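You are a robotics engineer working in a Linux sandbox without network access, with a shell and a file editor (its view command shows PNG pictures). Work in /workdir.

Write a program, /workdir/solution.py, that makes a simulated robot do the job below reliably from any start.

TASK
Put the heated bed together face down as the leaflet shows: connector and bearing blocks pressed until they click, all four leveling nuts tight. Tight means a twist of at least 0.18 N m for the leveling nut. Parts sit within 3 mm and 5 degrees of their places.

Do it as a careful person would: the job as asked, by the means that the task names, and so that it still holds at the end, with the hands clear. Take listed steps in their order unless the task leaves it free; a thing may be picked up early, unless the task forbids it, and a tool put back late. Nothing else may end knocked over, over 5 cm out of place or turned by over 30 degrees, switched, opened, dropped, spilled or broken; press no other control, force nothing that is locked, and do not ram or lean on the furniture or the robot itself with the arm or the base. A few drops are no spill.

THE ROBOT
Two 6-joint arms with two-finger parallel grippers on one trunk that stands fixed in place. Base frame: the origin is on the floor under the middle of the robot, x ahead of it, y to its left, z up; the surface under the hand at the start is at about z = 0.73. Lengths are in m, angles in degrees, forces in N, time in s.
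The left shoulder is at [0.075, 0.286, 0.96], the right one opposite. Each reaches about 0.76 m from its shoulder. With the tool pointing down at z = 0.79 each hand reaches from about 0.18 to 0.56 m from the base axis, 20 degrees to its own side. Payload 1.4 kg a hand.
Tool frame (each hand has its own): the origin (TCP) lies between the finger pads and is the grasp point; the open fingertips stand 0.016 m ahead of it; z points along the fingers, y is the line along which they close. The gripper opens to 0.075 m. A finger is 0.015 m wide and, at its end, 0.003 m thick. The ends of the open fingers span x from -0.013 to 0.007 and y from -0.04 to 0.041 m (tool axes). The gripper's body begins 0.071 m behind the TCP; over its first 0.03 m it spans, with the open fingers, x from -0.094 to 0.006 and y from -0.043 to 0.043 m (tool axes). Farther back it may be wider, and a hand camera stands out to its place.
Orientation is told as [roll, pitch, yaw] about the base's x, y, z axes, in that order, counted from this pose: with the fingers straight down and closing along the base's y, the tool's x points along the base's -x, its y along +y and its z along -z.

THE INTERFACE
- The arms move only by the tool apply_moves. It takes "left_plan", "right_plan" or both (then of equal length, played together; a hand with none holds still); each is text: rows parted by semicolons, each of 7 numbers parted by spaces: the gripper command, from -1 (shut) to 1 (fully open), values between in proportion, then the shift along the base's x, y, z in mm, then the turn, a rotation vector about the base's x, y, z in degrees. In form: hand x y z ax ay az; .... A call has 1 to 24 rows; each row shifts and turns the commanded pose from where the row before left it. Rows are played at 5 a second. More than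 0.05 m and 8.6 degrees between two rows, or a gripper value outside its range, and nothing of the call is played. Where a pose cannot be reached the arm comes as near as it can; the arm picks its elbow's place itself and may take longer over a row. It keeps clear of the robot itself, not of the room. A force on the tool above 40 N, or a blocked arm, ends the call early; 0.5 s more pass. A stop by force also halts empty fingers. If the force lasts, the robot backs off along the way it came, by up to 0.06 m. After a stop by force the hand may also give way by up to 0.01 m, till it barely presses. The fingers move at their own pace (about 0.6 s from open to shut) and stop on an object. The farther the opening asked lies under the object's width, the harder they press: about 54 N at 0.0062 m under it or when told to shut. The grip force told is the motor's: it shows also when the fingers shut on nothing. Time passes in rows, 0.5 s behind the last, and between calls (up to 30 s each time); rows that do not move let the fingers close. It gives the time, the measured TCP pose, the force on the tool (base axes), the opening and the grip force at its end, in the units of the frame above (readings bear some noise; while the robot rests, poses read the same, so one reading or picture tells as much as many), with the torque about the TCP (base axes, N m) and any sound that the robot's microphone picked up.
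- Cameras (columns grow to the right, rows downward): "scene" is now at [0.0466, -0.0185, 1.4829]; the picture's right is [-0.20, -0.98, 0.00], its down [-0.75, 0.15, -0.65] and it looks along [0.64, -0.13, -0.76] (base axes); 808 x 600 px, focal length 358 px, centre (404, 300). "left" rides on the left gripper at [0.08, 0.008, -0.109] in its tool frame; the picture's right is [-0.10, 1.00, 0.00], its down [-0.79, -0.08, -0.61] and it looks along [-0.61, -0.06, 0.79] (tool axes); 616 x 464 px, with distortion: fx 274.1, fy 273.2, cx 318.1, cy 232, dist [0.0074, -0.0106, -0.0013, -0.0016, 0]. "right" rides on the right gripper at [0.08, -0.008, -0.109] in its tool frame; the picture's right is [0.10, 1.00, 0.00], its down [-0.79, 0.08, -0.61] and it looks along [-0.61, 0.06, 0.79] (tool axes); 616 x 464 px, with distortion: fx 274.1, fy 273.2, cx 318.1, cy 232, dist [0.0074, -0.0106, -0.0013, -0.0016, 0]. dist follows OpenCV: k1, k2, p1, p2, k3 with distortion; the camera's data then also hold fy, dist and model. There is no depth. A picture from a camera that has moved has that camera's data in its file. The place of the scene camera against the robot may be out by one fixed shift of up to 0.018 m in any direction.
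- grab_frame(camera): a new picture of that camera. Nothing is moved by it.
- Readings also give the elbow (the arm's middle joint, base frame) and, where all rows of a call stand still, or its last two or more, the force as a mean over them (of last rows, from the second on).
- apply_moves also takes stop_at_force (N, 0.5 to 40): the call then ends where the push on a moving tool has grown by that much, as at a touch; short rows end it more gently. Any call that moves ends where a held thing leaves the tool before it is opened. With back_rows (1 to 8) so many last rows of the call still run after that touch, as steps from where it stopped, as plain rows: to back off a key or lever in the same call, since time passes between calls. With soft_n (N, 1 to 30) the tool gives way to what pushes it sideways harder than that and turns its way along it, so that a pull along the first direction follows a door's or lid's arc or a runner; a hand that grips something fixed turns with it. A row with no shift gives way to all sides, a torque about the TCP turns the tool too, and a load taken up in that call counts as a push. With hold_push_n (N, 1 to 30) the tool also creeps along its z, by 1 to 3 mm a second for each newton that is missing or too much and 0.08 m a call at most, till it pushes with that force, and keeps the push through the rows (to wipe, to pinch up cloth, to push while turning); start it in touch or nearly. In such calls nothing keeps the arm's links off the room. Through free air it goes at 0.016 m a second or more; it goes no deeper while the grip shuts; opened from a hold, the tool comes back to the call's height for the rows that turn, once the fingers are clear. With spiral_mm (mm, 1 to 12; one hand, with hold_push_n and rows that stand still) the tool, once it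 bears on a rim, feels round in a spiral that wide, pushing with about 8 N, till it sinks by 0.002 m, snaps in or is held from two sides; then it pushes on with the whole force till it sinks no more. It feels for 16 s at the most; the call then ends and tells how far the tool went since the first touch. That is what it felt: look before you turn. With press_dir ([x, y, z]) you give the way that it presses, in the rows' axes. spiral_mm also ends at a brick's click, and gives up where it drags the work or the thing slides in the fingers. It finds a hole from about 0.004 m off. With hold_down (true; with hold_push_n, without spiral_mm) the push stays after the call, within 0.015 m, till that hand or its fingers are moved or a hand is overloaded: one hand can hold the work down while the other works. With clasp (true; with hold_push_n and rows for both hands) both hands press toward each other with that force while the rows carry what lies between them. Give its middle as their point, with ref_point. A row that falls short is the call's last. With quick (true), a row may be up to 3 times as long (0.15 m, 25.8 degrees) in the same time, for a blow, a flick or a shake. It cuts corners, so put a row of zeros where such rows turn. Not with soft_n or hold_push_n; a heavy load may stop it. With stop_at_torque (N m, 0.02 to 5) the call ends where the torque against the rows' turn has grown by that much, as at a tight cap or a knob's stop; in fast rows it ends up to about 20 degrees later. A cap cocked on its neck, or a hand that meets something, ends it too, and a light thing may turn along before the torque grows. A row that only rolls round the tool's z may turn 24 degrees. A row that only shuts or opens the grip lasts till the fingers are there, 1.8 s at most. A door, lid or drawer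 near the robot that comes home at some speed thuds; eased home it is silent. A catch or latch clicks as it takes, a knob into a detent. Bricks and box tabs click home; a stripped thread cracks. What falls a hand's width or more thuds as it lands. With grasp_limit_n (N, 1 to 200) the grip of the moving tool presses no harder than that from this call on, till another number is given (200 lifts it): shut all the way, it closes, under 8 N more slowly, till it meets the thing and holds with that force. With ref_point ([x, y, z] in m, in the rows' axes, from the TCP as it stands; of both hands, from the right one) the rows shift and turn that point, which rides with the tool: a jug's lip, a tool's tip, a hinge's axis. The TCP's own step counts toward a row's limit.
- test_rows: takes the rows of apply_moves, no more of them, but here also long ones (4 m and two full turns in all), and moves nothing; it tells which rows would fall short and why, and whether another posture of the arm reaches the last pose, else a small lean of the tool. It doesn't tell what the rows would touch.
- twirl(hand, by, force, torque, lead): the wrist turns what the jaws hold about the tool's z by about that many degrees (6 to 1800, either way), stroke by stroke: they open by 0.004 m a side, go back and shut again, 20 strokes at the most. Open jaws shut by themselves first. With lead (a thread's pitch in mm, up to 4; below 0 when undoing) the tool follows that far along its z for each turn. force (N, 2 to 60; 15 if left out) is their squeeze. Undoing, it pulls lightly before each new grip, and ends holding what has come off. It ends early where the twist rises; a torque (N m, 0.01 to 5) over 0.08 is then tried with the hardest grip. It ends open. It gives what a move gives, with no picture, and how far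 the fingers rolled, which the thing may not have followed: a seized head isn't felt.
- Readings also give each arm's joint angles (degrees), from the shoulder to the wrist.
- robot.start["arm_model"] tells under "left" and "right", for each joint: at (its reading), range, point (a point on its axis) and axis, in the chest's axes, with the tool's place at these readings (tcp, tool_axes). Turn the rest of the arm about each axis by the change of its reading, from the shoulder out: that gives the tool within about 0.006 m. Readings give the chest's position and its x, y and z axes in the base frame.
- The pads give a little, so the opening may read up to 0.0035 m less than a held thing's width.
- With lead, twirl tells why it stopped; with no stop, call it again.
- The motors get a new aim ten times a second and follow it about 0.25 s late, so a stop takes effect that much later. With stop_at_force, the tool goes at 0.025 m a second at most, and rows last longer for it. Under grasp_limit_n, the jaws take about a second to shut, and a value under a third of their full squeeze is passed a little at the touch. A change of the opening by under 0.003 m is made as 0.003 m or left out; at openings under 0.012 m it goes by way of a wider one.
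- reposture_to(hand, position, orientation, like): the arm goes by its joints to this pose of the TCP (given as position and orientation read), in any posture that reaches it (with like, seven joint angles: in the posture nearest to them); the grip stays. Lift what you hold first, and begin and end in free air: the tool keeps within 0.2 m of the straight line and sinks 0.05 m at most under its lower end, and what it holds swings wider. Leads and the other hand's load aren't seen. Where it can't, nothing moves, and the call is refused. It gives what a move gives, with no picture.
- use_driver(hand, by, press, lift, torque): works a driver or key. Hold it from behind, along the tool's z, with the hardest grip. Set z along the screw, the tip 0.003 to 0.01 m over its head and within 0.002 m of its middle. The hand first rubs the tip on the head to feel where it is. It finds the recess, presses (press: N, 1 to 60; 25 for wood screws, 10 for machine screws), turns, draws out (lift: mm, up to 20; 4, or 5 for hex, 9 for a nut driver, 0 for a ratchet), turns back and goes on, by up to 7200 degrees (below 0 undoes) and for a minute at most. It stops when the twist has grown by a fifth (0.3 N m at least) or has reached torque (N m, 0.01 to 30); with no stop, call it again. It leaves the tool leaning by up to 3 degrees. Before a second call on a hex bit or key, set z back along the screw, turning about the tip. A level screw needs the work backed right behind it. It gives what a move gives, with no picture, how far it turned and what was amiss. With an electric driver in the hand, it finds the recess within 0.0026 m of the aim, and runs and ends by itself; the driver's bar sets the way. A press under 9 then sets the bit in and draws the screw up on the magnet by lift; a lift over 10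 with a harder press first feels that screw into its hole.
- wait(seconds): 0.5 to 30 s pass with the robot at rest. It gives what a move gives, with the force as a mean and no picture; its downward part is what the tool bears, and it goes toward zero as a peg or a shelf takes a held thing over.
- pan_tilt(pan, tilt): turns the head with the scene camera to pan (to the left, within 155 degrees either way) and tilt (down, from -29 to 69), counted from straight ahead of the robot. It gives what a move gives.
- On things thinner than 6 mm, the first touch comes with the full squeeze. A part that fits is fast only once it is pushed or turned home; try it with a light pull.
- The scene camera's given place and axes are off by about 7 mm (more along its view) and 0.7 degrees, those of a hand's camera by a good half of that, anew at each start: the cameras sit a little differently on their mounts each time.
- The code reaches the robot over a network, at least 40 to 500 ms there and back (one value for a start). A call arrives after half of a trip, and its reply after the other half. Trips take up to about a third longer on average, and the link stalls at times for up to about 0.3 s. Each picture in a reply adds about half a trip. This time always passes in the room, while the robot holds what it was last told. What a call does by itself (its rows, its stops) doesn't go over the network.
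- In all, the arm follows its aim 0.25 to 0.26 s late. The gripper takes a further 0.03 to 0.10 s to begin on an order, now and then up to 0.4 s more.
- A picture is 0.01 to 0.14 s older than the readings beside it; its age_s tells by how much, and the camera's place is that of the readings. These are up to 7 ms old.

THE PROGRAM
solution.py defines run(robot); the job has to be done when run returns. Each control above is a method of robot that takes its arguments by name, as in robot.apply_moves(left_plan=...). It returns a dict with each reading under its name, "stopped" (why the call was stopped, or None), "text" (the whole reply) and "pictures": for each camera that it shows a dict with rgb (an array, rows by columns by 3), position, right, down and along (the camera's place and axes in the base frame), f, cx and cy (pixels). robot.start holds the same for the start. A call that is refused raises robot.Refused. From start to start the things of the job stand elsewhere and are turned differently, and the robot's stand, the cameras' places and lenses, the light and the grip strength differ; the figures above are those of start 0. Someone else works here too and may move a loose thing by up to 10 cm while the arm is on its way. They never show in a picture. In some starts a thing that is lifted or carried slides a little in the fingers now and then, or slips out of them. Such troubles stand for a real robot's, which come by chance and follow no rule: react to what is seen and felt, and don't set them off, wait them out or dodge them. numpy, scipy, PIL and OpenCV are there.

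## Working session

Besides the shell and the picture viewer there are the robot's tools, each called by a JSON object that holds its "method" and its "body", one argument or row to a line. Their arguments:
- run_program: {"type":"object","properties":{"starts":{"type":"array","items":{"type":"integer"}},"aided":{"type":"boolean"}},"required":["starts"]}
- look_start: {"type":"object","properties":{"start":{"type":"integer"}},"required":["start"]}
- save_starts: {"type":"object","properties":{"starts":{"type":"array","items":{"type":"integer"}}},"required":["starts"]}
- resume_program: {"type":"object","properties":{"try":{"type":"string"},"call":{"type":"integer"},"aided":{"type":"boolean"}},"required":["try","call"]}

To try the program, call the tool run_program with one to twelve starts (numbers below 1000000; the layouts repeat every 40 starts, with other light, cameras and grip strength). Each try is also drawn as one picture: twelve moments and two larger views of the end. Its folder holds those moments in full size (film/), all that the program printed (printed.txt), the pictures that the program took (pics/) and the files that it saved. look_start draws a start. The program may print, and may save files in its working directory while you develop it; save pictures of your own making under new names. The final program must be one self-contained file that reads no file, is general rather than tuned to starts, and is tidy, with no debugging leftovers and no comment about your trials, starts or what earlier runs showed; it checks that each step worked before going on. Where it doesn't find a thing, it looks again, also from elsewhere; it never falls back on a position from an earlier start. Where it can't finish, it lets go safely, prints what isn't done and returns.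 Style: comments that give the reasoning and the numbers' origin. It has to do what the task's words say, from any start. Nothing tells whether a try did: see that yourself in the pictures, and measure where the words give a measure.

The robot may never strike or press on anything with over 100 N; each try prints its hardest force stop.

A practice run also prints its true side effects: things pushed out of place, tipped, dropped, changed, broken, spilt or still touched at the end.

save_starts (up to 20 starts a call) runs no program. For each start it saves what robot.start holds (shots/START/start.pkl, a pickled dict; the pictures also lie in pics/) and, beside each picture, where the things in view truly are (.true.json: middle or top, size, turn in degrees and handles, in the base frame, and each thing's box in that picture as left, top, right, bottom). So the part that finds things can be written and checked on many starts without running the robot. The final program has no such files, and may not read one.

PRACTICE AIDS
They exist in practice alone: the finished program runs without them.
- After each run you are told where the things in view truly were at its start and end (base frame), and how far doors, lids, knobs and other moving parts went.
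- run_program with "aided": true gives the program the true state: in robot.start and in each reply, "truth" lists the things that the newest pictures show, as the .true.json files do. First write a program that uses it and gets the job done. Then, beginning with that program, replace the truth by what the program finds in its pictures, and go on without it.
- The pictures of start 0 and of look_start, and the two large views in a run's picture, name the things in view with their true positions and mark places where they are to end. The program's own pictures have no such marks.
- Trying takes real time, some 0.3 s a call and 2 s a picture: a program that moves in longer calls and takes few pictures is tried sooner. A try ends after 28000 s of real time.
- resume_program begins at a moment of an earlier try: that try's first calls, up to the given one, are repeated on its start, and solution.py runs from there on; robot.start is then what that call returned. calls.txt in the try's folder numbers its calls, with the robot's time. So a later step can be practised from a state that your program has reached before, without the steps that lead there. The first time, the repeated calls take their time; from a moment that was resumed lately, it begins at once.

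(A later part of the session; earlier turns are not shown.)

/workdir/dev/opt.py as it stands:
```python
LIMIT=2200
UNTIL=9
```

```bash
cd /workdir; cat src/75_handling.py src/80_fitting.py
```

```text
# ---------------------------------------------------------------------------
# Taking and setting down. Squeezes are in N: a light one first, so that a part is
# centred rather than flipped; a firm one, in which parts do not slide; and the
# hardest, for pressing.
# ---------------------------------------------------------------------------

LIGHT, FIRM, HARDEST = 10, 35, 200
TCP, TIPS = np.zeros(3), np.array([0, 0, 16 * MM])


def grips_it(arm, width):
    """The pads give by up to 3.5 mm; a part that sits askew reads a little wider."""
    return -5 * MM < arm.opening - width < 2.5 * MM


def hover_over(arm, terrain, T, opening, least):
    """Brings the open hand over T, at least that high and with 9 mm of room, which a glide's end needs."""
    heights = least + np.arange(0, 50, 4) * MM
    ways = [shifted(T, height * UP) for height in heights if arm.solve(shifted(T, height * UP), -RESERVE) is not None]
    if not ways:
        raise Trouble(f"the {arm.side} hand does not reach {T[:3, 3].round(2)}")
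    travel(arm, arm.reach(ways[np.minimum(terrain.room(ways, opening), 9 * MM).argmax()]))


def descend(arm, T, room):
    """Straight down to T. A glide may stray by some mm; with less room than that the way is made in pulses."""
    if room > 9 * MM:
        straight(arm, T, free=True)
    else:
        for height in np.arange(-arm.gap(T, TCP)[2], 3 * MM, -5 * MM):
            arm.aim(shifted(T, height * UP), TCP, (max(0.4 * room, MM), rad(3), rad(3)), (-2 * MM, 2 * MM), 4)
    settle(arm, T)


def settle(arm, T):
    arm.aim(T, TCP, (1.2 * MM, rad(2.5), rad(2.5)), (-1.2 * MM, 0.9 * MM), 5)


def fit_held(sight, expected, point, fresh, swings):
    """The pose of a part that is pinched at that point of its own, and how well it fits. The pads leave it two
    ways to move: to slide between them, and to swing about the closing line. fresh: they have just shut on it.
    swings: from which to search the whole length of the pads."""
    closing, pinch = sight.view.tool[:3, 1], apply(expected, point)
    level = unit(np.cross(closing, UP))
    axes = np.array([level, closing, np.cross(level, closing)]).T  # level between the pads, across them, up
    doubt = functools.partial(spread, axes=axes, lever=apply(expected, sight.shape.centre) - pinch)
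    if fresh:  # it still stands on the table
        starts = [shifted(expected, axes @ (a, b, 0) * MM) for a in np.arange(-3, 3.1, 0.75) for b in range(-2, 3)]
        start = max(starts, key=lambda T: sight.score(T) - 0.015 * norm((T - expected)[:3, 3]) / MM)
        return refine([sight], start, doubt((0.7, 1, 0.3), (0.4, 1, 0.4)), reaches=(3, 2, 1.5))
    # What lies behind the part draws its edges this way and that, so only a clear gain counts.
    score, (T, better) = sight.score(expected), refine([sight], expected, doubt((0.05, 0.3, 0.4), (0.2, 1, 0.2)))
    fits = [(score + 0.09, expected, score), (better + 0.04, T, better)]
    for swing in swings:
        swung = turned(expected, rot(closing * swing), pinch)
        start = max((shifted(swung, axes[:, 2] * slide) for slide in np.arange(-9, 6.1, 0.75) * MM), key=sight.score)
        T, score = refine([sight], start, doubt((0.1, 0.5, 1), (0.2, 2, 0.2)), reaches=(3, 2, 1.5))
        change = difference(T @ pose(p=point), expected @ pose(p=point))
        fits.append((score - 0.007 * (deg(norm(change[3:])) + norm(change[:3]) / MM), T, score))
    return max(fits, key=lambda fit: fit[0])[1:]


class Hold:
    """A part in a hand. seen: its pose in the hand camera's axes, which no error of the arm's model touches."""

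    def __init__(self, cell, part, carry):
        self.cell, self.part, self.carry, self.arm, self.kind = cell, part, carry, carry.arm, part.kind
        # The squeeze has turned the part square to the pads and centred it, more exactly than a picture tells.
        T = inverse(self.arm.tool()) @ part.pose
        pinch, square = apply(T, carry.point), turn_onto(T[:3, :3] @ carry.tool[:3, 1], np.eye(3)[1])
        self.on_tool = shifted(turned(T, square, pinch), -pinch * (0, 1, 0))
        self.seen = inverse(self.arm.camera()) @ self.pose
        self.view = self.first_score = self.seat = None
        self.earlier_sounds = len(cell.sounds)

    @property
    def snapped(self):
        """Whether the part has been heard to snap in, and not to pop out again."""
        return self.cell.sounds[self.earlier_sounds:][-1:] in (["snap"], ["click"])

    @property
    def pose(self):
        return self.arm.tool() @ self.on_tool

    @property
    def point(self):
        return self.on_tool[:3, 3]

    def tool_for(self, T):
        return T @ inverse(self.on_tool)

    def suits(self, tool, terrain):
        """Whether the hand reaches that pose and has room there."""
        return self.arm.solve(tool, -RESERVE) is not None and terrain.room([tool], self.carry.width)[0] > -MM

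    def look(self, slid=False, **options):
        """Measures the part in the fingers, and the plate in the same picture. Gives the part's pose.
        slid: it may have slid or swung, being carried or pressed."""
        if not grips_it(self.arm, self.carry.width):
            raise Trouble(f"the {self.kind.name} has slipped out of the fingers")
        fresh, swings = self.view is None, []
        view = self.view = self.cell.look(self.arm, [(self.kind.shape, self.pose)], **options)
        sight, expected = Sight(view, self.kind, self.cell.assembly()), view.pose @ self.seen
        if not fresh:  # chance edges can pass for a swung part, so that is tried only if it fits less well than it did
            kept = sight.score(expected) / self.first_score
            swings = rad(np.arange(-27, 28, 9)) if kept < 0.5 + 0.25 * slid else [0.0] * slid
        T, score = fit_held(sight, expected, self.carry.point, fresh, swings)
        self.first_score = self.first_score or max(score, FITS)
        shot(view, self.kind, T, f'{score:.2f} {view.on_plate}')  #D
        P('   look', score, view.on_plate, 'S' * options.get('strained', 0), 'moved', sighted(self, difference(T, expected)), len(swings), truth_gap(self.cell, Part(self.kind, T)))  #D
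        if score < 0.15:
            raise Trouble(f"the {self.kind.name} does not sit in the fingers as it should")
        self.seen, self.part.pose = inverse(view.pose) @ T, T
        if options.get("strained"):
            self.on_tool = self.on_tool @ inverse(expected) @ T
        else:
            self.on_tool = inverse(self.arm.tool()) @ T
        return T

    def misjudged(self, off, doubt):
        """A picture tells the part's distance from the camera only to some 1.5 mm. Touching something tells more:
        off is how far it was last seen from where it must be, doubt how well that is known in x, y and z (mm).
        Gives the slide along the line of sight that makes up for it."""
        ray, weights = unit(self.part.centre - self.view.eye), np.array(doubt, float) ** -2
        return ray * np.clip(-(ray * weights) @ off / ((ray * weights) @ ray + 1.5 ** -2), -4 * MM, 4 * MM)

    def correct(self, slide):
        self.part.pose = shifted(self.part.pose, slide)
        self.seen = inverse(self.view.pose) @ self.part.pose
        self.on_tool = shifted(self.on_tool, self.view.tool[:3, :3].T @ slide)
        P('   depth fix', slide * 1e3)  #D

    def travel(self, tool):
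        travel(self.arm, self.arm.reach(tool), apply(self.on_tool, self.kind.shape.corners))

    def lift(self, height):
        """Straight up, or down, by that much."""
        if self.snapped:
            raise Trouble(f"the {self.kind.name} is fast, and would take the bed along")
        return straight(self.arm, shifted(self.arm.tool(), height * UP), 4 * MM)

    def let_go(self):
        """Opens as far as there is room, and leaves straight upwards. The part has to be entered where it is."""
        opening, _ = Terrain(self.cell.things()).best_opening(self.arm.tool(), self.carry.width)
        self.arm.set_opening(opening)
        self.cell.hold = None
        rise(self.arm, 35 * MM)


def take(cell, part, carry):
    """Picks the part up. It is measured once more from above, as it may have been moved, and from between the
    fingers, where the camera's own place no longer matters."""
    arm, kind, part.pose = cell.use(carry.arm), part.kind, carry.start
    terrain = Terrain(cell.things(), carry.bold)
    opening, room = terrain.best_opening(part.pose @ carry.tool, carry.width)
    arm.set_opening(opening, LIGHT)
    cell.doubtful.append(part)
    tips = hand_points(part.pose @ carry.tool, opening)[:, 2].min()
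    hover_over(arm, terrain, part.pose @ carry.tool, opening, highest(kind, part.pose) + 5 * MM - tips)
    for above in (True, False):
        view = cell.look(arm)
        doubt = spread((2, 2, 0.3), (0.5, 0.5, 3)) if above else spread((1.5, 1.5, 0.1), (0.3, 0.3, 2))
        sights = [Sight(view, kind, cell.assembly())]
        starts = [part.pose, *likely_poses(sights, [part.pose[:3, :3]], part.centre, (9 if above else 5) * MM, 1)]
        (T, score), other = (refine(sights, start, doubt) for start in starts)
        T, score = other if other[1] > score + 0.05 else (T, score)
        P('  take', kind.name, score, mmdeg(difference(T, part.pose)), view.on_plate, 'open', opening * 1e3, 'room', room * 1e3, 'gap', mmdeg(arm.gap(T @ carry.tool, TCP)), truth_gap(cell, Part(kind, T))); shot(view, kind, T, f'take {score:.2f}')  #D
        if above and score < 0.3:
            raise Trouble(f"the {kind.name} is no longer where it was")
        if score > 0.3:
            part.pose = T
        if above:
            descend(arm, part.pose @ carry.tool, room)
    settle(arm, part.pose @ carry.tool)
    arm.set_opening(0)
    arm.set_opening(0, FIRM)
    P('  shut', arm.opening * 1e3, carry.width * 1e3, arm.reading('grip_force'))  #D
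    if not grips_it(arm, carry.width):
        arm.set_opening(opening)
        raise Trouble(f"the fingers did not get hold of the {kind.name}")
    cell.loose.remove(part)
    hold = cell.hold = Hold(cell, part, carry)
    hold.look()
    rise(arm, 25 * MM)
    return hold


def set_down(hold, goal):
    """Sets the part down at that pose, with the hand as it was planned, and makes sure how it came to lie."""
    cell, arm, kind = hold.cell, hold.arm, hold.kind
    planned, terrain = goal @ hold.carry.tool, Terrain(cell.things())
    hold.travel(shifted(planned, 20 * MM * UP))
    with contextlib.suppress(Trouble):  # however it sits, this is the way to put it right
        hold.look(slid=True)
    # If the part has swung in the fingers, the hand makes up for that as far as it has room.
    swing = rotvec(hold.tool_for(goal)[:3, :3] @ planned[:3, :3].T)
    for share in (1, 0.6, 0.3, 0):
        tool = turned(planned, rot(share * swing), goal[:3, 3])
        tool = shifted(tool, (lowest(kind, goal) - lowest(kind, tool @ hold.on_tool)) * UP)
        if hold.suits(tool, terrain):
            break
    straight(arm, shifted(tool, 6 * MM * UP), 5 * MM)
    arm.aim(tool, hold.point, (3 * MM, rad(2), rad(8)), (1.5 * MM, 6 * MM), 4)
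    arm.lower(3 * MM - arm.gap(tool, hold.point)[2], hold.point)
    P('  set', mmdeg(difference(hold.pose, goal)))  #D
    hold.part.pose = hold.pose
    cell.loose.append(hold.part)
    cell.doubtful.append(hold.part)
    hold.let_go()
    cell.loose.remove(hold.part)
    part = examine(cell, kind, hold.part.centre, thorough=True)
    if part is None:
        raise Trouble(f"the {kind.name} is not where it was set down")
    return part


# ---------------------------------------------------------------------------
# Putting a part on. The holes are at most half a mm wider than their pegs, and
# cameras and pulses are good to about one; the pegs' round tips and a search
# make up the rest.
# ---------------------------------------------------------------------------

# Where to try, in steps along and across the camera's line of sight. A single picture tells least along it.
SEARCH = [(0, 0), (0, 0), (1, 0), (-1, 0), (0.5, 0.8), (0.5, -0.8), (-0.5, 0.8), (-0.5, -0.8), (2, 0), (-2, 0), (0, 0)]


def off_seat(hold, seat, **options):
    """Looks how far the part, which bears on the assembly, is from its seat."""
    hold.cell.gauge.loosen(0.4 * MM, rad(0.2))
    at = difference(hold.look(strained=True, at_plate=True, **options), hold.cell.plate @ seat)
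    P('  at', sighted(hold, at), 'read', sighted(hold, difference(hold.pose, hold.cell.plate @ seat))[:3], hold.arm.reading('force'))  #D
    return at


def line_up(hold, entry, within):
    """Brings the part to where the shoulder alone lowers it to the entry, a pose on the plate, by turns looking
    and pulsing. within: the allowed miss across (mm), in lean and in turn (degrees). Gives how high it hangs."""
    cell, arm, within = hold.cell, hold.arm, np.r_[within[0] * MM, rad(within[1:])]
    short = (cell.plate @ entry)[2, 3] + 5 * MM - hold.pose[2, 3]
    if short > 2 * MM:
        hold.lift(short)
    if arm.adrift:
        arm.anchor(arm.q)
    for left in range(3, -1, -1):
        hold.look(slid=left == 3, at_plate=True)
        if hold.view.on_plate is None and not left:
            raise Trouble("the bed plate is no longer where it was")
        target = cell.plate @ entry
        tool = hold.tool_for(target)
        if left == 3 and not hold.suits(tool, Terrain(cell.things())):
            raise Trouble(f"the {hold.kind.name} has shifted too far in the fingers")
        shoulder, gap = arm.levers(hold.point)[:, 1], difference(target, hold.pose)
        miss = shoulder * gap[2] / shoulder[2] - gap
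        near = np.array([norm(miss[:2]), norm(miss[3:5]), abs(miss[5])]) < 1.3 * within
        if not left or (near.all() and -8 * MM < gap[2] < 0 and hold.view.on_plate is not None):
            P('  try', hold.arm.reply['time'], 'looks', 4 - left, 'miss', sighted(hold, miss), 'height', -gap[2] * 1e3)  #D
            return -gap[2]
        if left > 1 and (not near[1] or norm(gap[:3]) > 25 * MM):
            # A glide strays by up to a centimetre, so it keeps well above the pegs.
            if -gap[2] < 10 * MM:
                hold.lift(gap[2] + 14 * MM)
            straight(arm, hold.tool_for(moved(target, shoulder * 14 * MM / shoulder[2])), 5 * MM)
        arm.aim(tool, hold.point, within, (1.5 * MM, 6 * MM), 7)


def start_on(hold, seat, entry, deep, pitch, within, twist=0):
    """Lowers the part here and there over its seat, and yields each time that it has gone on. All in mm and degrees.
    entry: how high over its seat it meets the peg. deep: how far it has sunk from there once it has found the way.
    pitch: the step of the search. within: as in line_up. twist: of the wobble."""
    arm, entry, deep = hold.arm, entry * MM, deep * MM
    along = hold.cell.plate[:3, :3].T @ unit((hold.pose - arm.camera())[:3, 3] * (1, 1, 0))
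    for i, (ahead, aside) in enumerate(np.array(SEARCH) * pitch * MM):
        height = line_up(hold, shifted(seat, ahead * along + aside * np.cross(UP, along) + entry * UP), within)
        command = arm.lower(height + deep + 7 * MM, hold.point)  # presses with 3 to 5 N
        for size in rad([1.2, 2.5]):
            if hold.pose[2, 3] > (hold.cell.plate @ seat)[2, 3] + entry - deep - 2 * MM:
                arm.wobble(command, size, rad(twist) + size / 2)
        if hold.snapped:
            yield
        at = off_seat(hold, seat)[:3]
        slide = hold.misjudged(at, (0.8, 0.8, np.inf))  # supposing that it is on the peg
        if norm(at[:2]) < 5 * MM and at[2] + slide[2] < entry - deep:
            hold.correct(slide)
            yield
        elif norm(at[:2]) < 5 * MM and i == 0 and at[2] > entry - 0.7 * deep:
            hold.correct(hold.misjudged(at - entry * UP, (np.inf, np.inf, 1)))
    raise Trouble(f"the {hold.kind.name} does not go on")


def slide_home(hold, seat):
    """Down the stud, 12 mm at a time, and at last 3 mm more than is left, which presses with about 2 N."""
    height = hold.part.pose[2, 3] - (hold.cell.plate @ seat)[2, 3]
    while height > 14 * MM:
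        hold.lift(-12 * MM)
        height = min(off_seat(hold, seat, slid=True)[2], height - 6 * MM)
    hold.lift(-height - 3 * MM)


def press(arm, point):
    """Bears straight down at a point of the tool, harder and harder until something is heard. Beyond some 28 N the
    robot soon takes the arm for blocked and eases off, so the last two pushes are only brief ones."""
    start, earlier = arm.q, len(arm.sounds)
    for force in (10, 16, 22, 28, 34, 41):
        command = start + arm.strain(-force * UP, point)
        going = arm.play([start + arm.strain((3 - force) * UP, point), command, command])
        P('  press', force, going, arm.reading('force'), deg(arm.q - start), arm.sounds[earlier:])  #D
        if arm.sounds[earlier:] or (not going and "blocked" not in arm.reply["stopped"]):
            break
    if going:
        arm.play([arm.q + share * (command - arm.q) for share in (0.6, 0.3, 0)])


def press_in(hold):
    if not hold.snapped:
        press(hold.arm, hold.point)
    return hold.snapped


# The studs' round tips end 31 mm over the plate and bear from about 29.5 mm; the relief's pin and the socket are
# 7 mm high, the carriage's pins 6 mm.

def fit_relief(hold, seat):
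    """Onto the stud, then turned about that until the second hole meets its pin."""
    next(start_on(hold, seat, 29.5, 5, 1.6, (0.6, 2, 1.5)))
    next(start_on(hold, seat, 7, 3, 0, (3, 3, 1.2), 3))
    slide_home(hold, seat)


def fit_spacer(hold, seat):
    next(start_on(hold, seat, 29.5 - seat[2, 3] / MM, 5, 1.6, (0.6, 2, 30)))
    slide_home(hold, seat)


def fit_carriage(hold, seat):
    next(start_on(hold, seat, 12, 4, 1.2, (0.6, 1.5, 0.5)))
    slide_home(hold, seat)


def fit_block(hold, seat):
    hold.arm.set_opening(0, HARDEST)
    for _ in start_on(hold, seat, 6, 2, 1, (0.5, 1.5, 1.5), 1):
        if press_in(hold):
            return
        off_seat(hold, seat, slid=True)


def fit_connector(hold, seat):
    """The plug (16 x 9) has 0.4 mm to spare in the socket and no chamfer, so set down flat it only rests on the rim.
    Tipped, one corner dips 1 mm into the opening from anywhere within 3 mm. That corner is drawn into the
    socket's, where the plug sinks; then it is set upright and pressed."""
    cell, arm, tries = hold.cell, hold.arm, []
    arm.set_opening(0, HARDEST)
    terrain = Terrain(cell.things())
    for corner in np.array([(x, y, 0) for x in (-1, 1) for y in (-1, 1)]):
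        tipped = pose(rot(rad([-9 * corner[1], 6 * corner[0], 0])), (corner * (5.2, 1.7, 0) + 6 * UP) * MM)
        entry = seat @ tipped @ pose(p=-corner * (8, 4.5, 0) * MM)
        tool = hold.tool_for(cell.plate @ entry)
        if hold.suits(shifted(tool, -4 * MM * UP), terrain):
            tries.append((min(posture_costs(arm, tool[None])[0], 99), entry, seat[:3, :3] @ unit(corner)))
    for _, entry, towards in sorted(tries, key=lambda t: t[0])[:3] * 2:
        arm.lower(line_up(hold, entry, (0.9, 2, 1)) + 4 * MM, hold.point)
        touching, start = off_seat(hold, seat)[2], arm.q
        for side, down in ((2.5, 2), (4.5, 2.5), (3.5, 7)):  # N; the plate begins to slide at about 5 N
            arm.wobble(start + arm.strain(side * cell.plate[:3, :3] @ towards - down * UP, hold.point), 0, rad(2))
            off_seat(hold, seat)  #D
        at = off_seat(hold, seat, slid=True)
        if at[2] < max(touching - 2 * MM, 4 * MM) and norm(at[:2]) < 4 * MM:
            upright = [moved(arm.tool() @ pose(p=hold.point), -t * at * (0, 0, 0, 1, 1, 0)) for t in eased(6)]
            down = arm.spring(-6 * UP, hold.point)
            arm.glide([arm.reach(T @ pose(p=-hold.point)) + down for T in upright])
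            off_seat(hold, seat, slid=True)  #D
            if press_in(hold):
                return
    raise Trouble("the connector does not go in")


def put_on(hold, seat, fit):
    """Carries the part to its seat on the plate, fits it and lets go. Gives its entry among the mounted."""
    cell = hold.cell
    pegs = max(seat[2, 3] + 7 * MM, 31 * MM * (hold.kind is not CONNECTOR))
    hold.travel(hold.tool_for(shifted(cell.plate @ seat, (pegs - seat[2, 3] + 17 * MM) * UP)))
    part = hold.seat = Part(hold.kind, seat)
    part.raised = START_HEIGHTS.get(hold.kind, 0.0)
    try:
        fit(hold, seat)
    except Trouble:
        if not hold.snapped:
            raise
    if hold.snapped:
        part.raised = 0.0
    cell.mounted.append(part)
    part.tight = not part.raised
    hold.let_go()
    cell.gauge.loosen(1 * MM, rad(0.5))
    return part


def press_home(cell, part):
    """Presses a connector or block that may be sitting loose in its place, with the shut fingertips."""
    def top():
        return apply(cell.plate @ part.pose, part.kind.shape.corners[:, 2].max() * UP)

    terrain, arm = Terrain(cell.things()), cell.use(cell.nearer_arm(top()))
    axes = [tool_axes(bearing(arm, top()) + a, b) for a in rad(range(-90, 91, 15)) for b in rad(range(0, 31, 6))]
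    tools = np.array([pose(R, top() + 4 * MM * UP - R @ TIPS) for R in axes])
    R = axes[(posture_costs(arm, tools) + 9 * (terrain.room(tools, 0) < 2 * MM)).argmin()]
    arm.set_opening(0, HARDEST)
    travel(arm, arm.reach(pose(R, top() + 18 * MM * UP - R @ TIPS)))
    if cell.look(arm, at_plate=True).on_plate is None:
        raise Trouble("the bed plate is no longer where it was")
    T = pose(R, top() - R @ TIPS)
    arm.aim(T, TIPS, (1.2 * MM, rad(3), rad(10)), (4 * MM, 9 * MM))
    arm.lower(3 * MM - arm.gap(T, TIPS)[2], TIPS)
    press(arm, TIPS)
    rise(arm, 35 * MM)
    part.raised, part.tight = 0.0, True


def in_place(cell, part, views=()):
    """Whether a mounted part shows at its seat, within the 3 mm and 5 degrees of the task, in one of these
    pictures or else in one of two more."""
    views, kind = list(views), part.kind
    for i in range(len(views) + 2):
        if i == len(views):
            centre = apply(cell.plate, part.centre)
            views.append(cell.look_at(cell.nearer_arm(centre), centre, views))
        seat = shifted(cell.plate @ part.pose, part.raised * UP)
        sight = Sight(views[i], kind, cell.assembly(but=part))
        T, score = refine([sight], seat, spread((0.5, 0.5, 2), (1.5, 1.5, 2)), reaches=(5, 4, 3, 2, 1.5))
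        off = difference(T, seat)
        P('  in place?', kind.name, score, mmdeg(off), views[i].on_plate, truth_gap(cell, Part(kind, seat))); shot(views[i], kind, T, f'in {score:.2f}')  #D
        if score > FITS and norm(off[:3]) < 2.5 * MM and norm(off[3:6 if kind.period else 5]) < rad(4):
            return True
    return False
```

```bash
cd /workdir; cat src/85_nuts.py src/88_near.py src/90_job.py
```

```text
# ---------------------------------------------------------------------------
# The nuts: six turns of 0.8 mm, then tight. The tool's roll axis passes 44 mm
# beside the fingertips, so a turn of the upright hand takes the whole arm along,
# whose friction drags the plate about. Tilted by 15 degrees, the wrist stays over
# the nut, and only its soft joints move.
# ---------------------------------------------------------------------------

NUT_WIDTH, STROKE_OPENING, THREAD_LENGTH = 38 * MM, 48 * MM, START_HEIGHTS[NUT]
TIGHT = 0.30  # N m over the wrist's own friction; the task asks 0.18, and the reading is good to about 0.05


def turn_about(arm, centre, angle, drop, **options):
    """Turns the tool about the vertical through the centre, lowering it at once by drop, as far as the arm
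    reaches. False if it was stopped."""
    start, way = arm.tool(), [arm.q]
    for t in eased(int(abs(angle) / rad(6.7)) + 1):
        q = arm.solve(shifted(turned(start, rot_z(angle * t), centre), -drop * min(1, 4 * t) * UP), -RESERVE)
        if q is None:
            break
        way.append(q)
    return arm.glide(way[1:] or way, **options)


def fit_nut(hold, seat):
    """Onto the stud's tip, and a first turn in the grip that carried it, so that it stays when that opens."""
    next(start_on(hold, seat, 10, 2.5, 1.6, (0.6, 1.5, 30)))
    arm, centre = hold.arm, (hold.cell.plate @ seat)[:3, 3]
    turns = -rad(np.arange(0, 46, 5))
    rooms = Terrain(hold.cell.things()).room([turned(arm.tool(), rot_z(a), centre) for a in turns], NUT_WIDTH)
    turn_about(arm, centre, turns[max(np.cumprod(rooms > MM).sum() - 1, 0)], 3 * MM)


class Spanner:
    """A hand that works a mounted nut by strokes, each from the azimuth first down to last."""

    def __init__(self, cell, nut):
        self.cell, self.nut, self.terrain = cell, nut, Terrain(cell.things())
        best = (np.inf,)
        for arm, tilt in itertools.product(cell.arms.values(), rad([12, 17, 22, 27, 33])):
            azimuths = bearing(arm, self.seat) + rad(np.arange(-150, 151, 5))
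            tools = np.array([self.tool(azimuth, tilt, 0) for azimuth in azimuths])
            room = self.terrain.room(tools, STROKE_OPENING)
            costs = np.where(room > 1.5 * MM, posture_costs(arm, tools) + 2 * np.exp(-room / (3 * MM)), np.inf)
            for last, n in itertools.product(range(len(costs)), range(6, 38, 2)):
                if last + n < len(costs):
                    cost = costs[last:last + n + 1].max() + 60 / n + ((tilt - rad(16)) / rad(12)) ** 2
                    best = min(best, (cost, arm, tilt, azimuths[last + n], azimuths[last]), key=lambda b: b[0])
        if not np.isfinite(best[0]):
            raise Trouble("no hand has room to turn the leveling nut")
        _, self.arm, self.tilt, self.first, self.last = best
        self.friction = []  # the twist that was read at the ends of free strokes
        P('  spanner', self.arm.side, best[0], 'tilt', deg(self.tilt), 'az', deg(self.first - bearing(self.arm, self.seat)), deg(self.last - bearing(self.arm, self.seat)))  #D

    @property
    def seat(self):
        return apply(self.cell.plate, self.nut.pose[:3, 3])

    def tool(self, azimuth, tilt=None, height=None):
        """The fingertips reach 3.5 mm past the middle of the nut's rim, and a little less far the more the hand is
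        tilted, which keeps their corners off the carriage."""
        tilt, height = tilt or self.tilt, self.nut.raised if height is None else height
        R = tool_axes(azimuth, tilt)
        return pose(R, self.seat + (height + 7.7 * MM + max(tilt - rad(17), 0) * 8 * MM) * UP - 12.5 * MM * R[:, 2])

    def azimuth(self):
        ahead = heading(self.arm.tool() @ pose(POINTING_DOWN))
        middle = (self.first + self.last) / 2
        return middle + (ahead - middle + np.pi) % (2 * np.pi) - np.pi

    def look(self):
        """Measures the plate, which a stroke may have pushed, and how high the nut still is."""
        cell, nut = self.cell, self.nut
        cell.gauge.loosen(1.5 * MM, rad(1.5))
        view = cell.look(self.arm, at_plate=True)
        seat = cell.plate @ nut.pose
        sight = Sight(view, NUT, cell.assembly(but=nut))
        expected = shifted(seat, nut.raised * UP)
        T, score = refine([sight], expected, spread((0.3, 0.3, 1), 0.5), reaches=(6, 4, 3, 2, 1.5))
        P('  nut', self.arm.reply['time'], score, view.on_plate, mmdeg(difference(T, seat)), 'gap', mmdeg(self.arm.gap(self.tool(self.azimuth()), TCP))[:3], truth_gap(cell, Part(NUT, seat))); shot(view, NUT, T, f'{score:.2f} {view.on_plate}')  #D
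        if view.on_plate is None or score < 0.25:
            raise Trouble("the leveling nut or the plate is not where it should be")
        nut.raised = float(np.clip(T[2, 3] - seat[2, 3], 0, THREAD_LENGTH + MM))

    def approach(self, azimuth):
        self.cell.use(self.arm).set_opening(STROKE_OPENING, 12)
        hover_over(self.arm, self.terrain, self.tool(azimuth), STROKE_OPENING, 14 * MM)
        self.look()
        descend(self.arm, self.tool(azimuth), 4 * MM)

    def grip_at(self, azimuth, squeeze):
        """Goes round the nut with open fingers, and takes hold of it."""
        arm, start = self.arm, self.azimuth()
        arm.anchor(arm.q)  # long turns leave the robot's command a few tenths of a mm off each time
        shares = eased(int(abs(azimuth - start) / rad(7)) + 1)
        arm.glide([arm.reach(self.tool(start + (azimuth - start) * t)) for t in shares])
        self.look()
        arm.aim(self.tool(azimuth), TCP, (2 * MM, rad(3), rad(15)), (-1 * MM, 1.5 * MM), 4)
        arm.set_opening(0, squeeze)
        if not grips_it(arm, NUT_WIDTH):
            raise Trouble("the fingers did not get hold of the leveling nut")

    def stroke(self):
        """Turns the nut on in a light grip. False if it met resistance."""
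        arm = self.arm
        self.grip_at(self.first, 12)
        free = turn_about(arm, self.seat, self.last - self.azimuth(), 1.5 * MM, stop_at_torque=0.12)
        P('  stroke', free, deg(self.azimuth() - self.last), arm.reading('force'), arm.reading('wrist_torque'))  #D
        if free:
            self.friction.append(arm.reading("wrist_torque")[2])
        arm.set_opening(STROKE_OPENING)
        return free

    def undo(self):
        """A stroke the other way, for a nut that has begun askew."""
        self.grip_at(self.last, FIRM)
        turn_about(self.arm, self.seat, self.first - self.azimuth(), 0)
        self.arm.set_opening(STROKE_OPENING)

    def tighten(self):
        """Turns on, bearing down with 10 N so that the plate does not turn along, until the twist is enough.
        That rises by about 0.012 N m a degree, and no step goes over half the way. False if the stroke ends first."""
        arm, friction = self.arm, np.clip(np.median(self.friction or [0.1]), 0.04, 0.12)
        self.look()
        settle(arm, self.tool(self.azimuth()))
        arm.set_opening(0, FIRM)
        start, angle, tight = arm.tool(), rad(8), 0
        down, end = arm.strain(-10 * UP, apply(inverse(start), self.seat)), self.azimuth() - self.last + rad(10)
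        while tight < 2 and angle < end:  # a single reading may be noise
            q = arm.solve(turned(start, rot_z(-angle), self.seat), -RESERVE)
            if q is None or not arm.play([q + down] * 2) or not grips_it(arm, NUT_WIDTH):
                break
            P('  twist', deg(angle), deg(difference(arm.tool(), start)[5]), arm.reading('force'), arm.reading('wrist_torque'), friction)  #D
            lacking = friction + TIGHT - arm.reading("wrist_torque")[2]
            tight += lacking < 0
            angle += rad(np.clip(lacking / 0.03, 2, 8))
        arm.play([arm.q + down / 2, arm.q])
        arm.set_opening(STROKE_OPENING, 12)
        return tight == 2


def screw_down(cell, nut):
    spanner, binds = Spanner(cell, nut), 0
    spanner.approach(spanner.first)
    for _ in range(int(12 * 2 * np.pi / (spanner.first - spanner.last))):  # twice the turns that the thread takes
        if spanner.stroke():
            binds = 0
            continue
        binds += 1
        rise(spanner.arm, 20 * MM)
        spanner.approach(spanner.first)
        if nut.raised < THREAD_LENGTH / 2 and spanner.tighten():
            nut.raised, nut.tight = 0.0, True
            rise(spanner.arm, 35 * MM)
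            cell.gauge.loosen(2 * MM, rad(2))
            return
        if nut.raised > THREAD_LENGTH / 2 and binds % 3 == 0:
            spanner.undo()
            spanner.undo()
    raise Trouble("the leveling nut does not get tight")


# ---------------------------------------------------------------------------
# Bringing the plate near. Its studs have to be within 0.53 m of an arm's base for
# the hand to turn about them; if they are not, it is drawn closer on the board.
# ---------------------------------------------------------------------------

PLATE_CORNERS = np.array([(x, y, 0) for x in (-75, 75) for y in (-75, 75)]) * MM
WORK_POINTS = np.array([(x, y, 0) for x, y in (*STUDS, SOCKET)]) * MM


def awkwardness(T):
    """Grows as the studs get too far from the arms or too close to their stand, and as the plate leaves the
    middle, where either arm can bring parts."""
    points = apply(T, WORK_POINTS)
    far = np.min([np.linalg.norm((points - base)[:, :2], axis=1) for base in ARM_BASE.values()], axis=0)
    return (np.logaddexp(0, (far - 0.515) / 0.008) + np.exp((0.33 - points[:, 0]) / 0.015)).sum() + 6 * abs(T[1, 3])


def swept(cell, goal):
    """The plate's poses on the way to the goal."""
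    gap = difference(goal, cell.plate)
    return [moved(cell.plate, gap * t) for t in np.linspace(0, 1, int(norm(gap[:3]) / 0.03) + 3)[1:]]


def in_the_way(cell, goal):
    """The loose parts that the plate comes within 15 mm of; it swings a little as it is drawn."""
    places = [inverse(T) for T in swept(cell, goal)]
    outlines = [(part, apply(part.pose, part.kind.shape.corners)) for part in cell.loose]
    return [part for part, corners in outlines
            if any(np.abs(apply(T, corners)[:, :2]).max(1).min() < 90 * MM for T in places)]


def better_place(cell, stuck):
    """The best pose for the plate on the board, or None if it is not worth moving. stuck: parts that stay."""
    options, now = [], awkwardness(cell.plate)
    for turn, x, y in itertools.product(rad(np.arange(-45, 46, 7.5)), np.arange(-28, 29, 2), np.arange(-8, 9)):
        T = pose(rot_z(turn) @ cell.plate[:3, :3], np.r_[apply(cell.board, (0.01 * x, 0.01 * y, 0))[:2], PLATE_Z])
        if (np.abs(apply(inverse(cell.board) @ T, PLATE_CORNERS)[:, :2]) < BOARD_HALF + 8 * MM).all():
            options.append((awkwardness(T) + 1 + 4 * norm(T[:3, 3] - cell.plate[:3, 3]) + abs(turn), T))
    best = (now, None)
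    for cost, T in sorted(options, key=lambda option: option[0]):
        if cost < best[0]:
            parts = in_the_way(cell, T)
            if not any(part.kind is CARRIAGE or part in stuck for part in parts):
                best = min(best, (cost + 0.7 * len(parts), T), key=lambda b: b[0])
    P('better place', now, best[0], cell.plate[:3, 3] * 1e3, None if best[1] is None else mmdeg(difference(best[1], cell.plate)))  #D
    return best[1]


def drag_plate(cell, goal):
    """Takes the plate by a stud and draws it towards the goal, as far as one grip reaches. A stud in front is
    best, as the plate trails behind it; and its weight is borne best with the fingers closing towards its middle."""
    start, terrain, best = cell.plate, Terrain(cell.things()), (np.inf,)
    gap = difference(goal, start)
    axes = [tool_axes(azimuth, tilt) for azimuth in rad(range(0, 360, 15)) for tilt in rad(range(0, 40, 8))]
    for stud in np.array([(x, y, 19) for x, y in STUDS]) * MM:
        grips = np.array([pose(R, stud - 6 * MM * R[:, 2]) for R in axes])
        outward = unit(stud * (1, 1, 0))
        costs = 1.5 * np.abs(grips[:, :3, 0] @ outward) - 1.5 * unit(gap[:3]) @ start[:3, :3] @ outward
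        costs = np.where(terrain.room(start @ grips, 35 * MM) > 4 * MM, costs, np.inf)
        for arm, share in itertools.product(cell.arms.values(), (1, 0.7, 0.4)):
            postures = [posture_costs(arm, moved(start, gap * share * t) @ grips) for t in (0, 0.5, 1)]
            total = costs + 0.5 * np.max(postures, axis=0) + 8 * (1 - share)
            best = min(best, (total.min(), arm, grips[total.argmin()], share), key=lambda b: b[0])
    if not np.isfinite(best[0]):
        raise Trouble("no hand reaches a stud of the bed plate")
    _, arm, grip, share = best
    P('drag', best[0], arm.side, share, grip[:3, 3] * 1e3, deg(angle_between(grip[:3, 2], -UP)))  #D
    cell.use(arm).set_opening(35 * MM, LIGHT)
    hover_over(arm, terrain, start @ grip, 35 * MM, 30 * MM)
    if cell.look(arm, at_plate=True).on_plate is None:
        raise Trouble("the bed plate is no longer where it was")
    start = cell.plate
    descend(arm, start @ grip, terrain.room([start @ grip], 35 * MM)[0])
    arm.set_opening(0)
    arm.set_opening(0, HARDEST)
    if arm.opening > 2 * MM:
        gap = gap * share + np.r_[9 * MM * unit(gap[:3]), 0, 0, 0]  # by so much the arm yields to the plate's drag
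        n = int(max(norm(gap[:3]) / (5 * MM), abs(gap[5]) / rad(2))) + 2
        way = [shifted(moved(start, gap * t), 3 * MM * (t < 1) * UP) @ grip for t in eased(n)]
        arm.glide([arm.reach(T) for T in way])
        T = arm.tool() @ inverse(grip)
        cell.gauge.plate = pose(rot_z(heading(T)), (*T[:2, 3], PLATE_Z))
    P('  dragged', arm.opening * 1e3, arm.reading('force'), mmdeg(difference(cell.plate, goal)))  #D
    arm.set_opening(35 * MM)
    rise(arm, 35 * MM)
    cell.gauge.loosen(8 * MM, rad(6))
    cell.check_plate()


# ---------------------------------------------------------------------------
# The job, in the leaflet's order.
# ---------------------------------------------------------------------------

class Step:
    """One part and its seat on the plate (mm). lowest: how far below or above that the hand has to have room."""

    def __init__(self, kind, place, fit, lowest=0):
        self.kind, self.seat, self.fit, self.lowest = kind, pose(p=np.array(place) * MM), fit, lowest * MM

    def part(self, cell):
        there = (part for part in cell.mounted if norm((part.pose - self.seat)[:3, 3]) < MM)
        return next((part for part in there if part.kind is self.kind), None)

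    def done(self, cell):
        return self.part(cell) is not None and self.part(cell).tight


STEPS = [Step(RELIEF, (*STUDS[0], 0), fit_relief),
         Step(CONNECTOR, (*SOCKET, 0), fit_connector, -2),
         Step(SHORT_SPACER, (*STUDS[0], 5), fit_spacer),
         *(Step(TALL_SPACER, (*stud, 0), fit_spacer) for stud in STUDS[1:]),
         Step(CARRIAGE, (0, 0, 18), fit_carriage),
         *(Step(BLOCK, (x, 0, 22), fit_block, -2) for x in (-22, 22)),
         *(Step(NUT, (*stud, 22), fit_nut, 3) for stud in STUDS)]
SNAPPING, UNDER_CARRIAGE = (CONNECTOR, BLOCK), (RELIEF, SHORT_SPACER, TALL_SPACER)


def choose_carry(cell, step):
    """Of the loose parts of this kind the nearest that can go straight to the seat, else the cheapest.
    If other parts keep the hands from all of them, one of those is put aside."""
    seat, options = cell.plate @ step.seat, []
    goals = twins(step.kind, shifted(seat, step.lowest * UP))
    parts = sorted((p for p in cell.loose if p.kind is step.kind), key=lambda p: norm(p.centre - seat[:3, 3]))
    for part in parts:
        with contextlib.suppress(Trouble):
            options.append((part, next_carry(cell, part, goals)))
            if options[-1][1].final and not options[-1][1].bold:
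                return options[-1]
    if options:
        return min(options, key=lambda option: option[1].cost)
    for part in parts:
        others = sorted((p for p in cell.loose if p is not part), key=lambda p: norm(p.centre - part.centre))
        things = cell.furniture() + cell.assembly()
        for other in others[::-1] if within_grasp(cell, part, things, True) else ():
            if within_grasp(cell, part, things + [(other.kind.shape, other.pose)], True):
                things.append((other.kind.shape, other.pose))
                continue
            with contextlib.suppress(Trouble):
                return other, next_carry(cell, other, reserved=[(PLATE, pose(p=p.centre)) for p in (part, other)])
    raise Trouble(f"no grip brings the {step.kind.name} to its place" if parts else f"no {step.kind.name} is found")


def hemmed_in(cell, plate):
    """The loose parts that no hand could take any more when their turn comes, with the plate at this pose."""
    def built_before(kind):
        last = max(i for i, step in enumerate(STEPS) if step.kind is kind)
        return [(PLATE, plate)] + [(step.kind.shape, plate @ step.seat) for step in STEPS[:last]]

    return [part for part in cell.loose if not within_grasp(cell, part, cell.furniture() + built_before(part.kind))
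            and within_grasp(cell, part, cell.furniture(), True)]


def make_room(cell):
    """Brings the bare plate near, having put aside the parts that it would run into or shut off."""
    stuck = []
    for _ in range(14):
        goal = better_place(cell, stuck)
        way = [cell.plate] if goal is None else swept(cell, goal)
        parts = ([] if goal is None else in_the_way(cell, goal)) + hemmed_in(cell, way[-1])
        parts = [part for part in dict.fromkeys(parts) if part not in stuck and part.kind is not CARRIAGE]
        reserved = [(PLATE, T) for T in way] + [(step.kind.shape, way[-1] @ step.seat) for step in STEPS]
        if parts:
            try:
                carry = next_carry(cell, parts[0], reserved=reserved)
            except Trouble:
                stuck.append(parts[0])
                continue
            P('===== aside', parts[0].kind.name, carry.cost, carry.arm.side, parts[0].centre * 1e3, carry.goal[:3, 3] * 1e3)  #D
            set_down(take(cell, parts[0], carry), carry.goal)
        elif goal is None:
            return
        else:
            drag_plate(cell, goal)


def mount(cell, step):
    for _ in range(6):
        part, carry = choose_carry(cell, step)
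        P('=====', carry.arm.reply['time'], part.kind.name, 'final' * carry.final, 'cost', carry.cost, carry.arm.side, 'from', part.centre * 1e3, deg(angle_between(part.pose[:3, 2], UP)), 'to', carry.goal[:3, 3] * 1e3, deg(angle_between(carry.goal[:3, 2], UP)), 'tilts', *[deg(angle_between((T @ carry.tool)[:3, 2], -UP)) for T in (carry.start, carry.goal)], carry.tool[:3, 3] * 1e3, carry.width * 1e3, deg(carry.arm.joints(carry.goal @ carry.tool)).round())  #D
        planned_on = cell.plate
        hold = take(cell, part, carry)
        if carry.final:
            seat = shifted(inverse(planned_on) @ carry.goal, -step.lowest * UP)
            return put_on(hold, seat, step.fit)
        set_down(hold, carry.goal)
    raise Trouble(f"the {step.kind.name} cannot be got into a grip that suits its place")


def do(cell, step):
    part = step.part(cell) or mount(cell, step)
    if part.kind is NUT:
        screw_down(cell, part)
    elif part.kind in SNAPPING:
        if not part.tight:
            press_home(cell, part)
    elif not in_place(cell, part, [cell.look(cell.working, at_plate=True)]):
        cell.mounted.remove(part)
        raise Trouble(f"the {part.kind.name} did not stay in its place")
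    else:
        part.tight = True


def free_hand(cell):
    """Gets the working hand clear. What it holds goes back to where it was taken from."""
    arm, hold = cell.working, cell.hold
    if arm is None:
        return
    if hold and grips_it(arm, hold.carry.width):
        rise(arm, 40 * MM)
        set_down(hold, hold.carry.start)
    cell.hold = None
    if arm.grip < -0.9:
        arm.set_opening(arm.opening + 12 * MM)
    rise(arm, 40 * MM)


def take_stock(cell):
    """After a mishap nothing is taken for granted: plate, mounted parts and loose parts are all looked at."""
    hold = cell.hold
    lost = hold and not grips_it(hold.arm, hold.carry.width) and hold.seat
    free_hand(cell)
    cell.check_plate()
    if lost and in_place(cell, lost):  # it has slipped out of the fingers right into its place
        cell.mounted.append(lost)
    for part in cell.mounted[::-1]:
        fast = part.kind in START_HEIGHTS and part.raised < START_HEIGHTS[part.kind] / 2
        covered = part.kind in UNDER_CARRIAGE and any(other.kind is CARRIAGE for other in cell.mounted)
        if not fast and not covered and not in_place(cell, part):
            cell.mounted.remove(part)
    survey(cell)


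def assemble(cell):
    """Does whichever step comes first of those not done. A step may fail eight times before the job is given up."""
    failures, fresh = collections.Counter(), False
    while True:
        if "pop" in cell.sounds and cell.hold is None:  # something has come loose, and the sound does not tell what
            cell.sounds.clear()
            for part in cell.mounted:
                if part.kind in SNAPPING:
                    part.raised, part.tight, fresh = START_HEIGHTS[part.kind], False, False
        step = next((step for step in STEPS if not step.done(cell)), None)
        try:
            if not cell.calibrated:
                cell.calibrate()
                survey(cell)
            elif not fresh:
                take_stock(cell)
            fresh = True
            if not cell.mounted:
                make_room(cell)
            step = next((step for step in STEPS if not step.done(cell)), None)
            if step is None:
                return
            checkpoint(cell, f'{STEPS.index(step):02d}')  #D
            do(cell, step)
        except (Trouble, cell.robot.Refused) as trouble:
            P('TROUBLE', trouble, cell.working and cell.working.reply['time'], where(trouble))  #D
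            failures[step] += 1
            if failures[step] > 8:
                raise Trouble(str(trouble)) from trouble
            if cell.working:
                cell.mishaps.append((cell.working, cell.working.tool()))
            fresh = False


def run(robot):
    cell = Cell(robot)
    try:
        assemble(cell)
    except Trouble as trouble:
        print(f"Stopped, because {trouble}.")
        with contextlib.suppress(Trouble, robot.Refused):
            free_hand(cell)
    for arm in cell.arms.values():
        with contextlib.suppress(Trouble, robot.Refused):
            park(arm)
    left = collections.Counter(step.kind.name for step in STEPS if not step.done(cell))
    undone = ", ".join(f"{n} x {name}" for name, n in left.items())
    print(f"Not done: {undone}." if left else "The heated bed is together.")
```

```bash
cd /workdir; cat lg.sh res.sh tmp/ed.py; cat dev/full.py dev/skip.py; ls runs | tail -12; ./lg.sh 033_start11 2>/dev/null | grep -n "=====\|TROUBLE" | cut -c1-230
```

```text
#!/bin/bash
grep -v "^   look\|^spots\|^examine\|^  take\|^  shut" /workdir/runs/$1/log.txt | cut -c1-${2:-200}
#!/bin/bash
# res.sh 025_start8/c01_201.pkl UNTIL LIMIT
echo "FROM='$1'; UNTIL=${2:-99}; LIMIT=${3:-5000}" > /workdir/dev/opt.py; cd /workdir; python3 build.py tools full res opt
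def sub(f,a,b,n=1):
    f='/workdir/'+f; s=open(f).read(); assert s.count(a)>=1,(f,a); assert n==0 or s.count(a)==n,(f,a,s.count(a)); open(f,'w').write(s.replace(a,b))
def cut(f,a,b,new):
    f='/workdir/'+f; s=open(f).read(); assert s.count(a)==1,(f,a,s.count(a)); i=s.index(a); j=s.index(b,i+1) if b else len(s); open(f,'w').write(s[:i]+new+s[j:])
_run=run
class Enough(BaseException): pass
_checkpoint=checkpoint
SEEN=[0]
def checkpoint(cell,name):
    _checkpoint(cell,name); SEEN[0]+=1
    if int(name)>=globals().get('UNTIL',99) or cell.robot.time>globals().get('LIMIT',5000): raise Enough
def run(robot):
    try: _run(counted(robot))
    except Enough: print('enough')
    P('END',ROBOT[0].calls,ROBOT[0].time,'cpu',time.process_time())
_do=do; FAILS=collections.Counter(); SKIP=set(); _done=Step.done
Step.done=lambda s,c: STEPS.index(s) in SKIP or _done(s,c)
def do(cell,step):
    i=STEPS.index(step)
    try: _do(cell,step)
    except Exception as t:
        FAILS[i]+=1
        if not isinstance(t,Trouble): P('CRASH',traceback.format_exc())
        if (i==1 and 'not go in' in str(t)) or FAILS[i]>=(3 if i<9 else 2):
            if i in (0,6): raise Enough
            SKIP.add(i); P('SKIP',i)
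        raise Trouble(f'{t} @ {where(t)}')
030_start39
031_start39
032_start39
033_start11
033_start16
033_start19
033_start24
033_start25
033_start28
033_start30
033_start5
033_start9
2:===== aside leveling nut 2.55 right [ 425.7 -143.4  747.9] [315.3  23.1 730. ]
9:===== 384.2 strain relief  cost 4.82 left from [468.9 148.7 747.9] 0.89 to [333.7  64.  730. ] 0.0 tilts 11.95 12.0 [22.  25.4 19.2] 16.9 [-37.  34. 117.  16.  -4. -24.]
11:===== 433.4 strain relief final cost 1.9 right from [334.1  81.6 735.6] 0.64 to [ 544.4 -230.   748. ] 0.0 tilts 12.01 12.0 [22.  20.6 19.2] 16.9 [  5.  54.  73.  46. -11. -78.]
20:===== 485.8 connector  cost 8.53 left from [412.  143.3 747.1] 89.87 to [412.6 -79.1 742.5] 6.0 tilts 41.87 42.0 [ -0.  -12.5  23. ] 18.0 [-65.  76.  48.  58.  42. -85.]
22:===== 631.4 connector final cost 1.69 right from [411.4 -70.3 751.3] 0.38 to [ 487.2 -250.5  746. ] 0.0 tilts 0.38 0.0 [ 0.   0.  26.5] 12.0 [ 8. 55. 70. 50.  1.  9.]
35:===== 689.3 short spacer final cost 2.16 right from [325.3 136.7 734.8] 0.19 to [ 545.1 -232.   753. ] 0.0 tilts 17.81 18.0 [-4.2  0.  20.3] 16.0 [ 8. 51. 78. 29.  7. 23.]
47:===== 790.6 tall spacer final cost 1.24 right from [409.5  99.3 750.7] 0.1 to [ 436.6 -256.   748. ] 0.0 tilts 17.91 18.0 [-2.8  0.  20.6] 16.0 [  8.  31. 116.  11.  -2.  -6.]
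54:===== 622.4 tall spacer final cost 1.61 left from [491.2 201.  751.1] 0.14 to [ 410.5 -150.   748. ] 0.0 tilts 30.1 30.0 [-4.5  0.  19.8] 16.0 [-51.  60.  64.  23.  -4.  -9.]
61:===== 907.9 tall spacer final cost 2.28 left from [367.3 383.2 739.2] 0.11 to [ 517.3 -122.9  748. ] 0.0 tilts 35.95 36.0 [-5.3  0.  19.3] 16.0 [-43.  70.  49.  24.  -1.  -3.]
71:===== 1044.7 carriage final cost 3.59 left from [596.2 209.3 755.4] 0.09 to [ 476.4 -189.9  766. ] 0.0 tilts 35.93 36.0 [-55.   47.3  10.3] 22.0 [-50.  59.  67.  19. -13. -21.]
79:===== 838.3 bearing block final cost 1.12 right from [414.5 -16.7 754.2] 0.5 to [ 495.  -182.5  768. ] 0.0 tilts 5.89 6.0 [-0.  -0.6 20. ] 26.0 [ 13.  48.  80.  48.  -5. -86.]
87:===== 1257.1 bearing block  cost 7.07 right from [ 343.1 -276.6  742.8] 89.77 to [ 310.3 -324.4  743. ] 90.0 tilts 5.78 6.0 [ 6.   0.  14.6] 32.0 [ -2.  20. 142.  14.   6.  94.]
90:TROUBLE the bearing block is not where it was set down @ do do mount set_down 1310.0 assemble do
93:TROUBLE no bearing block is found @ do do mount choose_carry 1406.9 assemble do
97:TROUBLE no bearing block is found @ do do mount choose_carry 1477.8 assemble do
```

```bash
cd /workdir; ./lg.sh 033_start11 190 | sed -n 54,79p; grep -n "" runs/033_start11/pulses.txt | wc -l; cat runs/033_start11/log.txt | sed -n 1,12p | cut -c1-220
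```

```text
===== 622.4 tall spacer final cost 1.61 left from [491.2 201.  751.1] 0.14 to [ 410.5 -150.   748. ] 0.0 tilts 30.1 30.0 [-4.5  0.  19.8] 16.0 [-51.  60.  64.  23.  -4.  -9.]
  try 897.1 looks 4 miss [-1.7  0.5 -0.   2.  -1.6  0.3] height -1.78
  at [-2.   0.5 22.3  2.1 -1.4  0.3] read [-3.6  0.3 21.2] [-0.6, -0.2, 0.5]
   depth fix [ 0.7 -1.4 -0.6]
  at [ 0.4  0.6 12.3  2.2 -1.5  0.3] read [-1.4  0.7 11.5] [0.1, -0.3, 2.1]
  in place? tall spacer 0.81 [ 0.1  0.2  0.  -0.1  0.4  0. ] 107 #488 TRUE-mine [0.4 1.1 1. ] tilt 0 yaw 0
SAVED c05_488 call 488 cpu 50.3
===== 907.9 tall spacer final cost 2.28 left from [367.3 383.2 739.2] 0.11 to [ 517.3 -122.9  748. ] 0.0 tilts 35.95 36.0 [-5.3  0.  19.3] 16.0 [-43.  70.  49.  24.  -1.  -3.]
  try 973.3 looks 4 miss [-1.3 -1.6  0.   0.5 -6.   0.4] height 1.24
  at [-0.6 -0.8 25.2  0.9 -6.9  0. ] read [ 0.2 -2.  24. ] [1.5, -0.5, 1.0]
  try 1024.3 looks 4 miss [-0.5  0.1  0.   0.7 -6.6 -0.8] height -1.2
  at [-0.8 -0.9 24.1  1.2 -7.  -1.4] read [-1.1  0.5 22.5] [0.9, -0.4, 0.4]
   depth fix [ 0.4 -0.4 -0.1]
  at [ 1.3 -0.4 20.3  1.4 -7.3 -1.4] read [-0.2  0.6 18.6] [-0.4, 1.5, 3.2]
  at [ 1.5 -0.2 19.6  1.3 -7.5 -1.4] read [ 0.1  0.7 17.7] [-2.2, 2.0, 7.8]
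  in place? tall spacer 0.78 [-0.3  0.3  0.7  0.8 -2.   0. ] 80 #578 TRUE-mine [ 0.3 -0.   1. ] tilt 0 yaw 0
SAVED c06_578 call 578 cpu 55.84
===== 1044.7 carriage final cost 3.59 left from [596.2 209.3 755.4] 0.09 to [ 476.4 -189.9  766. ] 0.0 tilts 35.93 36.0 [-55.   47.3  10.3] 22.0 [-50.  59.  67.  19. -13. -21.]
  try 1124.9 looks 4 miss [-71.2 -12.1   0.   -0.9   5.8   0.7] height 0.29
  at [-66.6 -11.3  11.7  -0.5   4.6   0.3] read [-68.1 -11.8   9.2] [-1.3, 1.6, 3.6]
  try 1173.4 looks 4 miss [ 0.5  0.8  0.   2.3 -3.9  1.7] height -0.18
  at [ 1.1  0.3  6.   2.6 -4.1  1.2] read [1.1 0.3 6. ] [-1.2, 1.6, 2.3]
   depth fix [-0.4  0.7  0.1]
  in place? carriage 0.63 [0.1 0.4 0.3 0.1 0.1 0.4] 190 #672 TRUE-mine [0. 0. 1.] tilt 0 yaw 1
SAVED c07_672 call 672 cpu 60.45
===== 838.3 bearing block final cost 1.12 right from [414.5 -16.7 754.2] 0.5 to [ 495.  -182.5  768. ] 0.0 tilts 5.89 6.0 [-0.  -0.6 20. ] 26.0 [ 13.  48.  80.  48.  -5. -86.]
291
spots strain relief [(0.71, 473, 150)]
examine strain relief False 0.81 [472.5 150.  752. ] [468.9 148.7 747.9] tilt 0.89 #61 TRUE-mine [1.9 1.1 0.1] tilt 0 yaw -2
spots connector [(0.82, 410, 145), (0.59, 663, -575), (0.34, 365, -245)]
examine connector False 0.73 [410. 145. 752.] [412.  143.3 747.1] tilt 89.87 #65 TRUE-mine [0.6 3.  0.9] tilt 90 yaw -1
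spots short spacer [(0.88, 325, 140), (0.15, 513, 500), (0.09, 550, 525)]
examine short spacer False 0.84 [325. 140. 740.] [325.3 136.7 734.8] tilt 0.19 #69 TRUE-mine [0.1 3.7 1.2] tilt 0 yaw 0
spots tall spacer [(0.79, 415, 230), (0.77, 368, 382), (0.76, 408, 100), (0.55, 480, 472), (0.49, 510, 562)]
examine tall spacer False 0.01 [415. 230. 752.] [420.2 221.5 759.2] tilt 90.04 #73 TRUE-mine [ 74.3 -18.3  -8.2] tilt 0 yaw -0
examine tall spacer False 0.86 [367.5 382.5 740. ] [367.3 383.2 739.2] tilt 0.11 #77 TRUE-mine [ 4.1  3.3 -0.2] tilt 0 yaw -0
examine tall spacer False 0.91 [407.5 100.  752. ] [409.5  99.3 750.7] tilt 0.1 #81 TRUE-mine [-0.1  2.2  0.3] tilt 0 yaw -0
examine tall spacer False 0.23 [480.  472.5 740. ] [477.2 476.6 735.2] tilt 89.98 #85 TRUE-mine [-103.5  -92.7    3.8] tilt 0 yaw -0
examine tall spacer True 0.1 [480.  472.5 740. ] [479.6 478.6 722.4] tilt 118.83 #87 TRUE-mine [-105.9  -94.7   16.6] tilt 0 yaw -0
```

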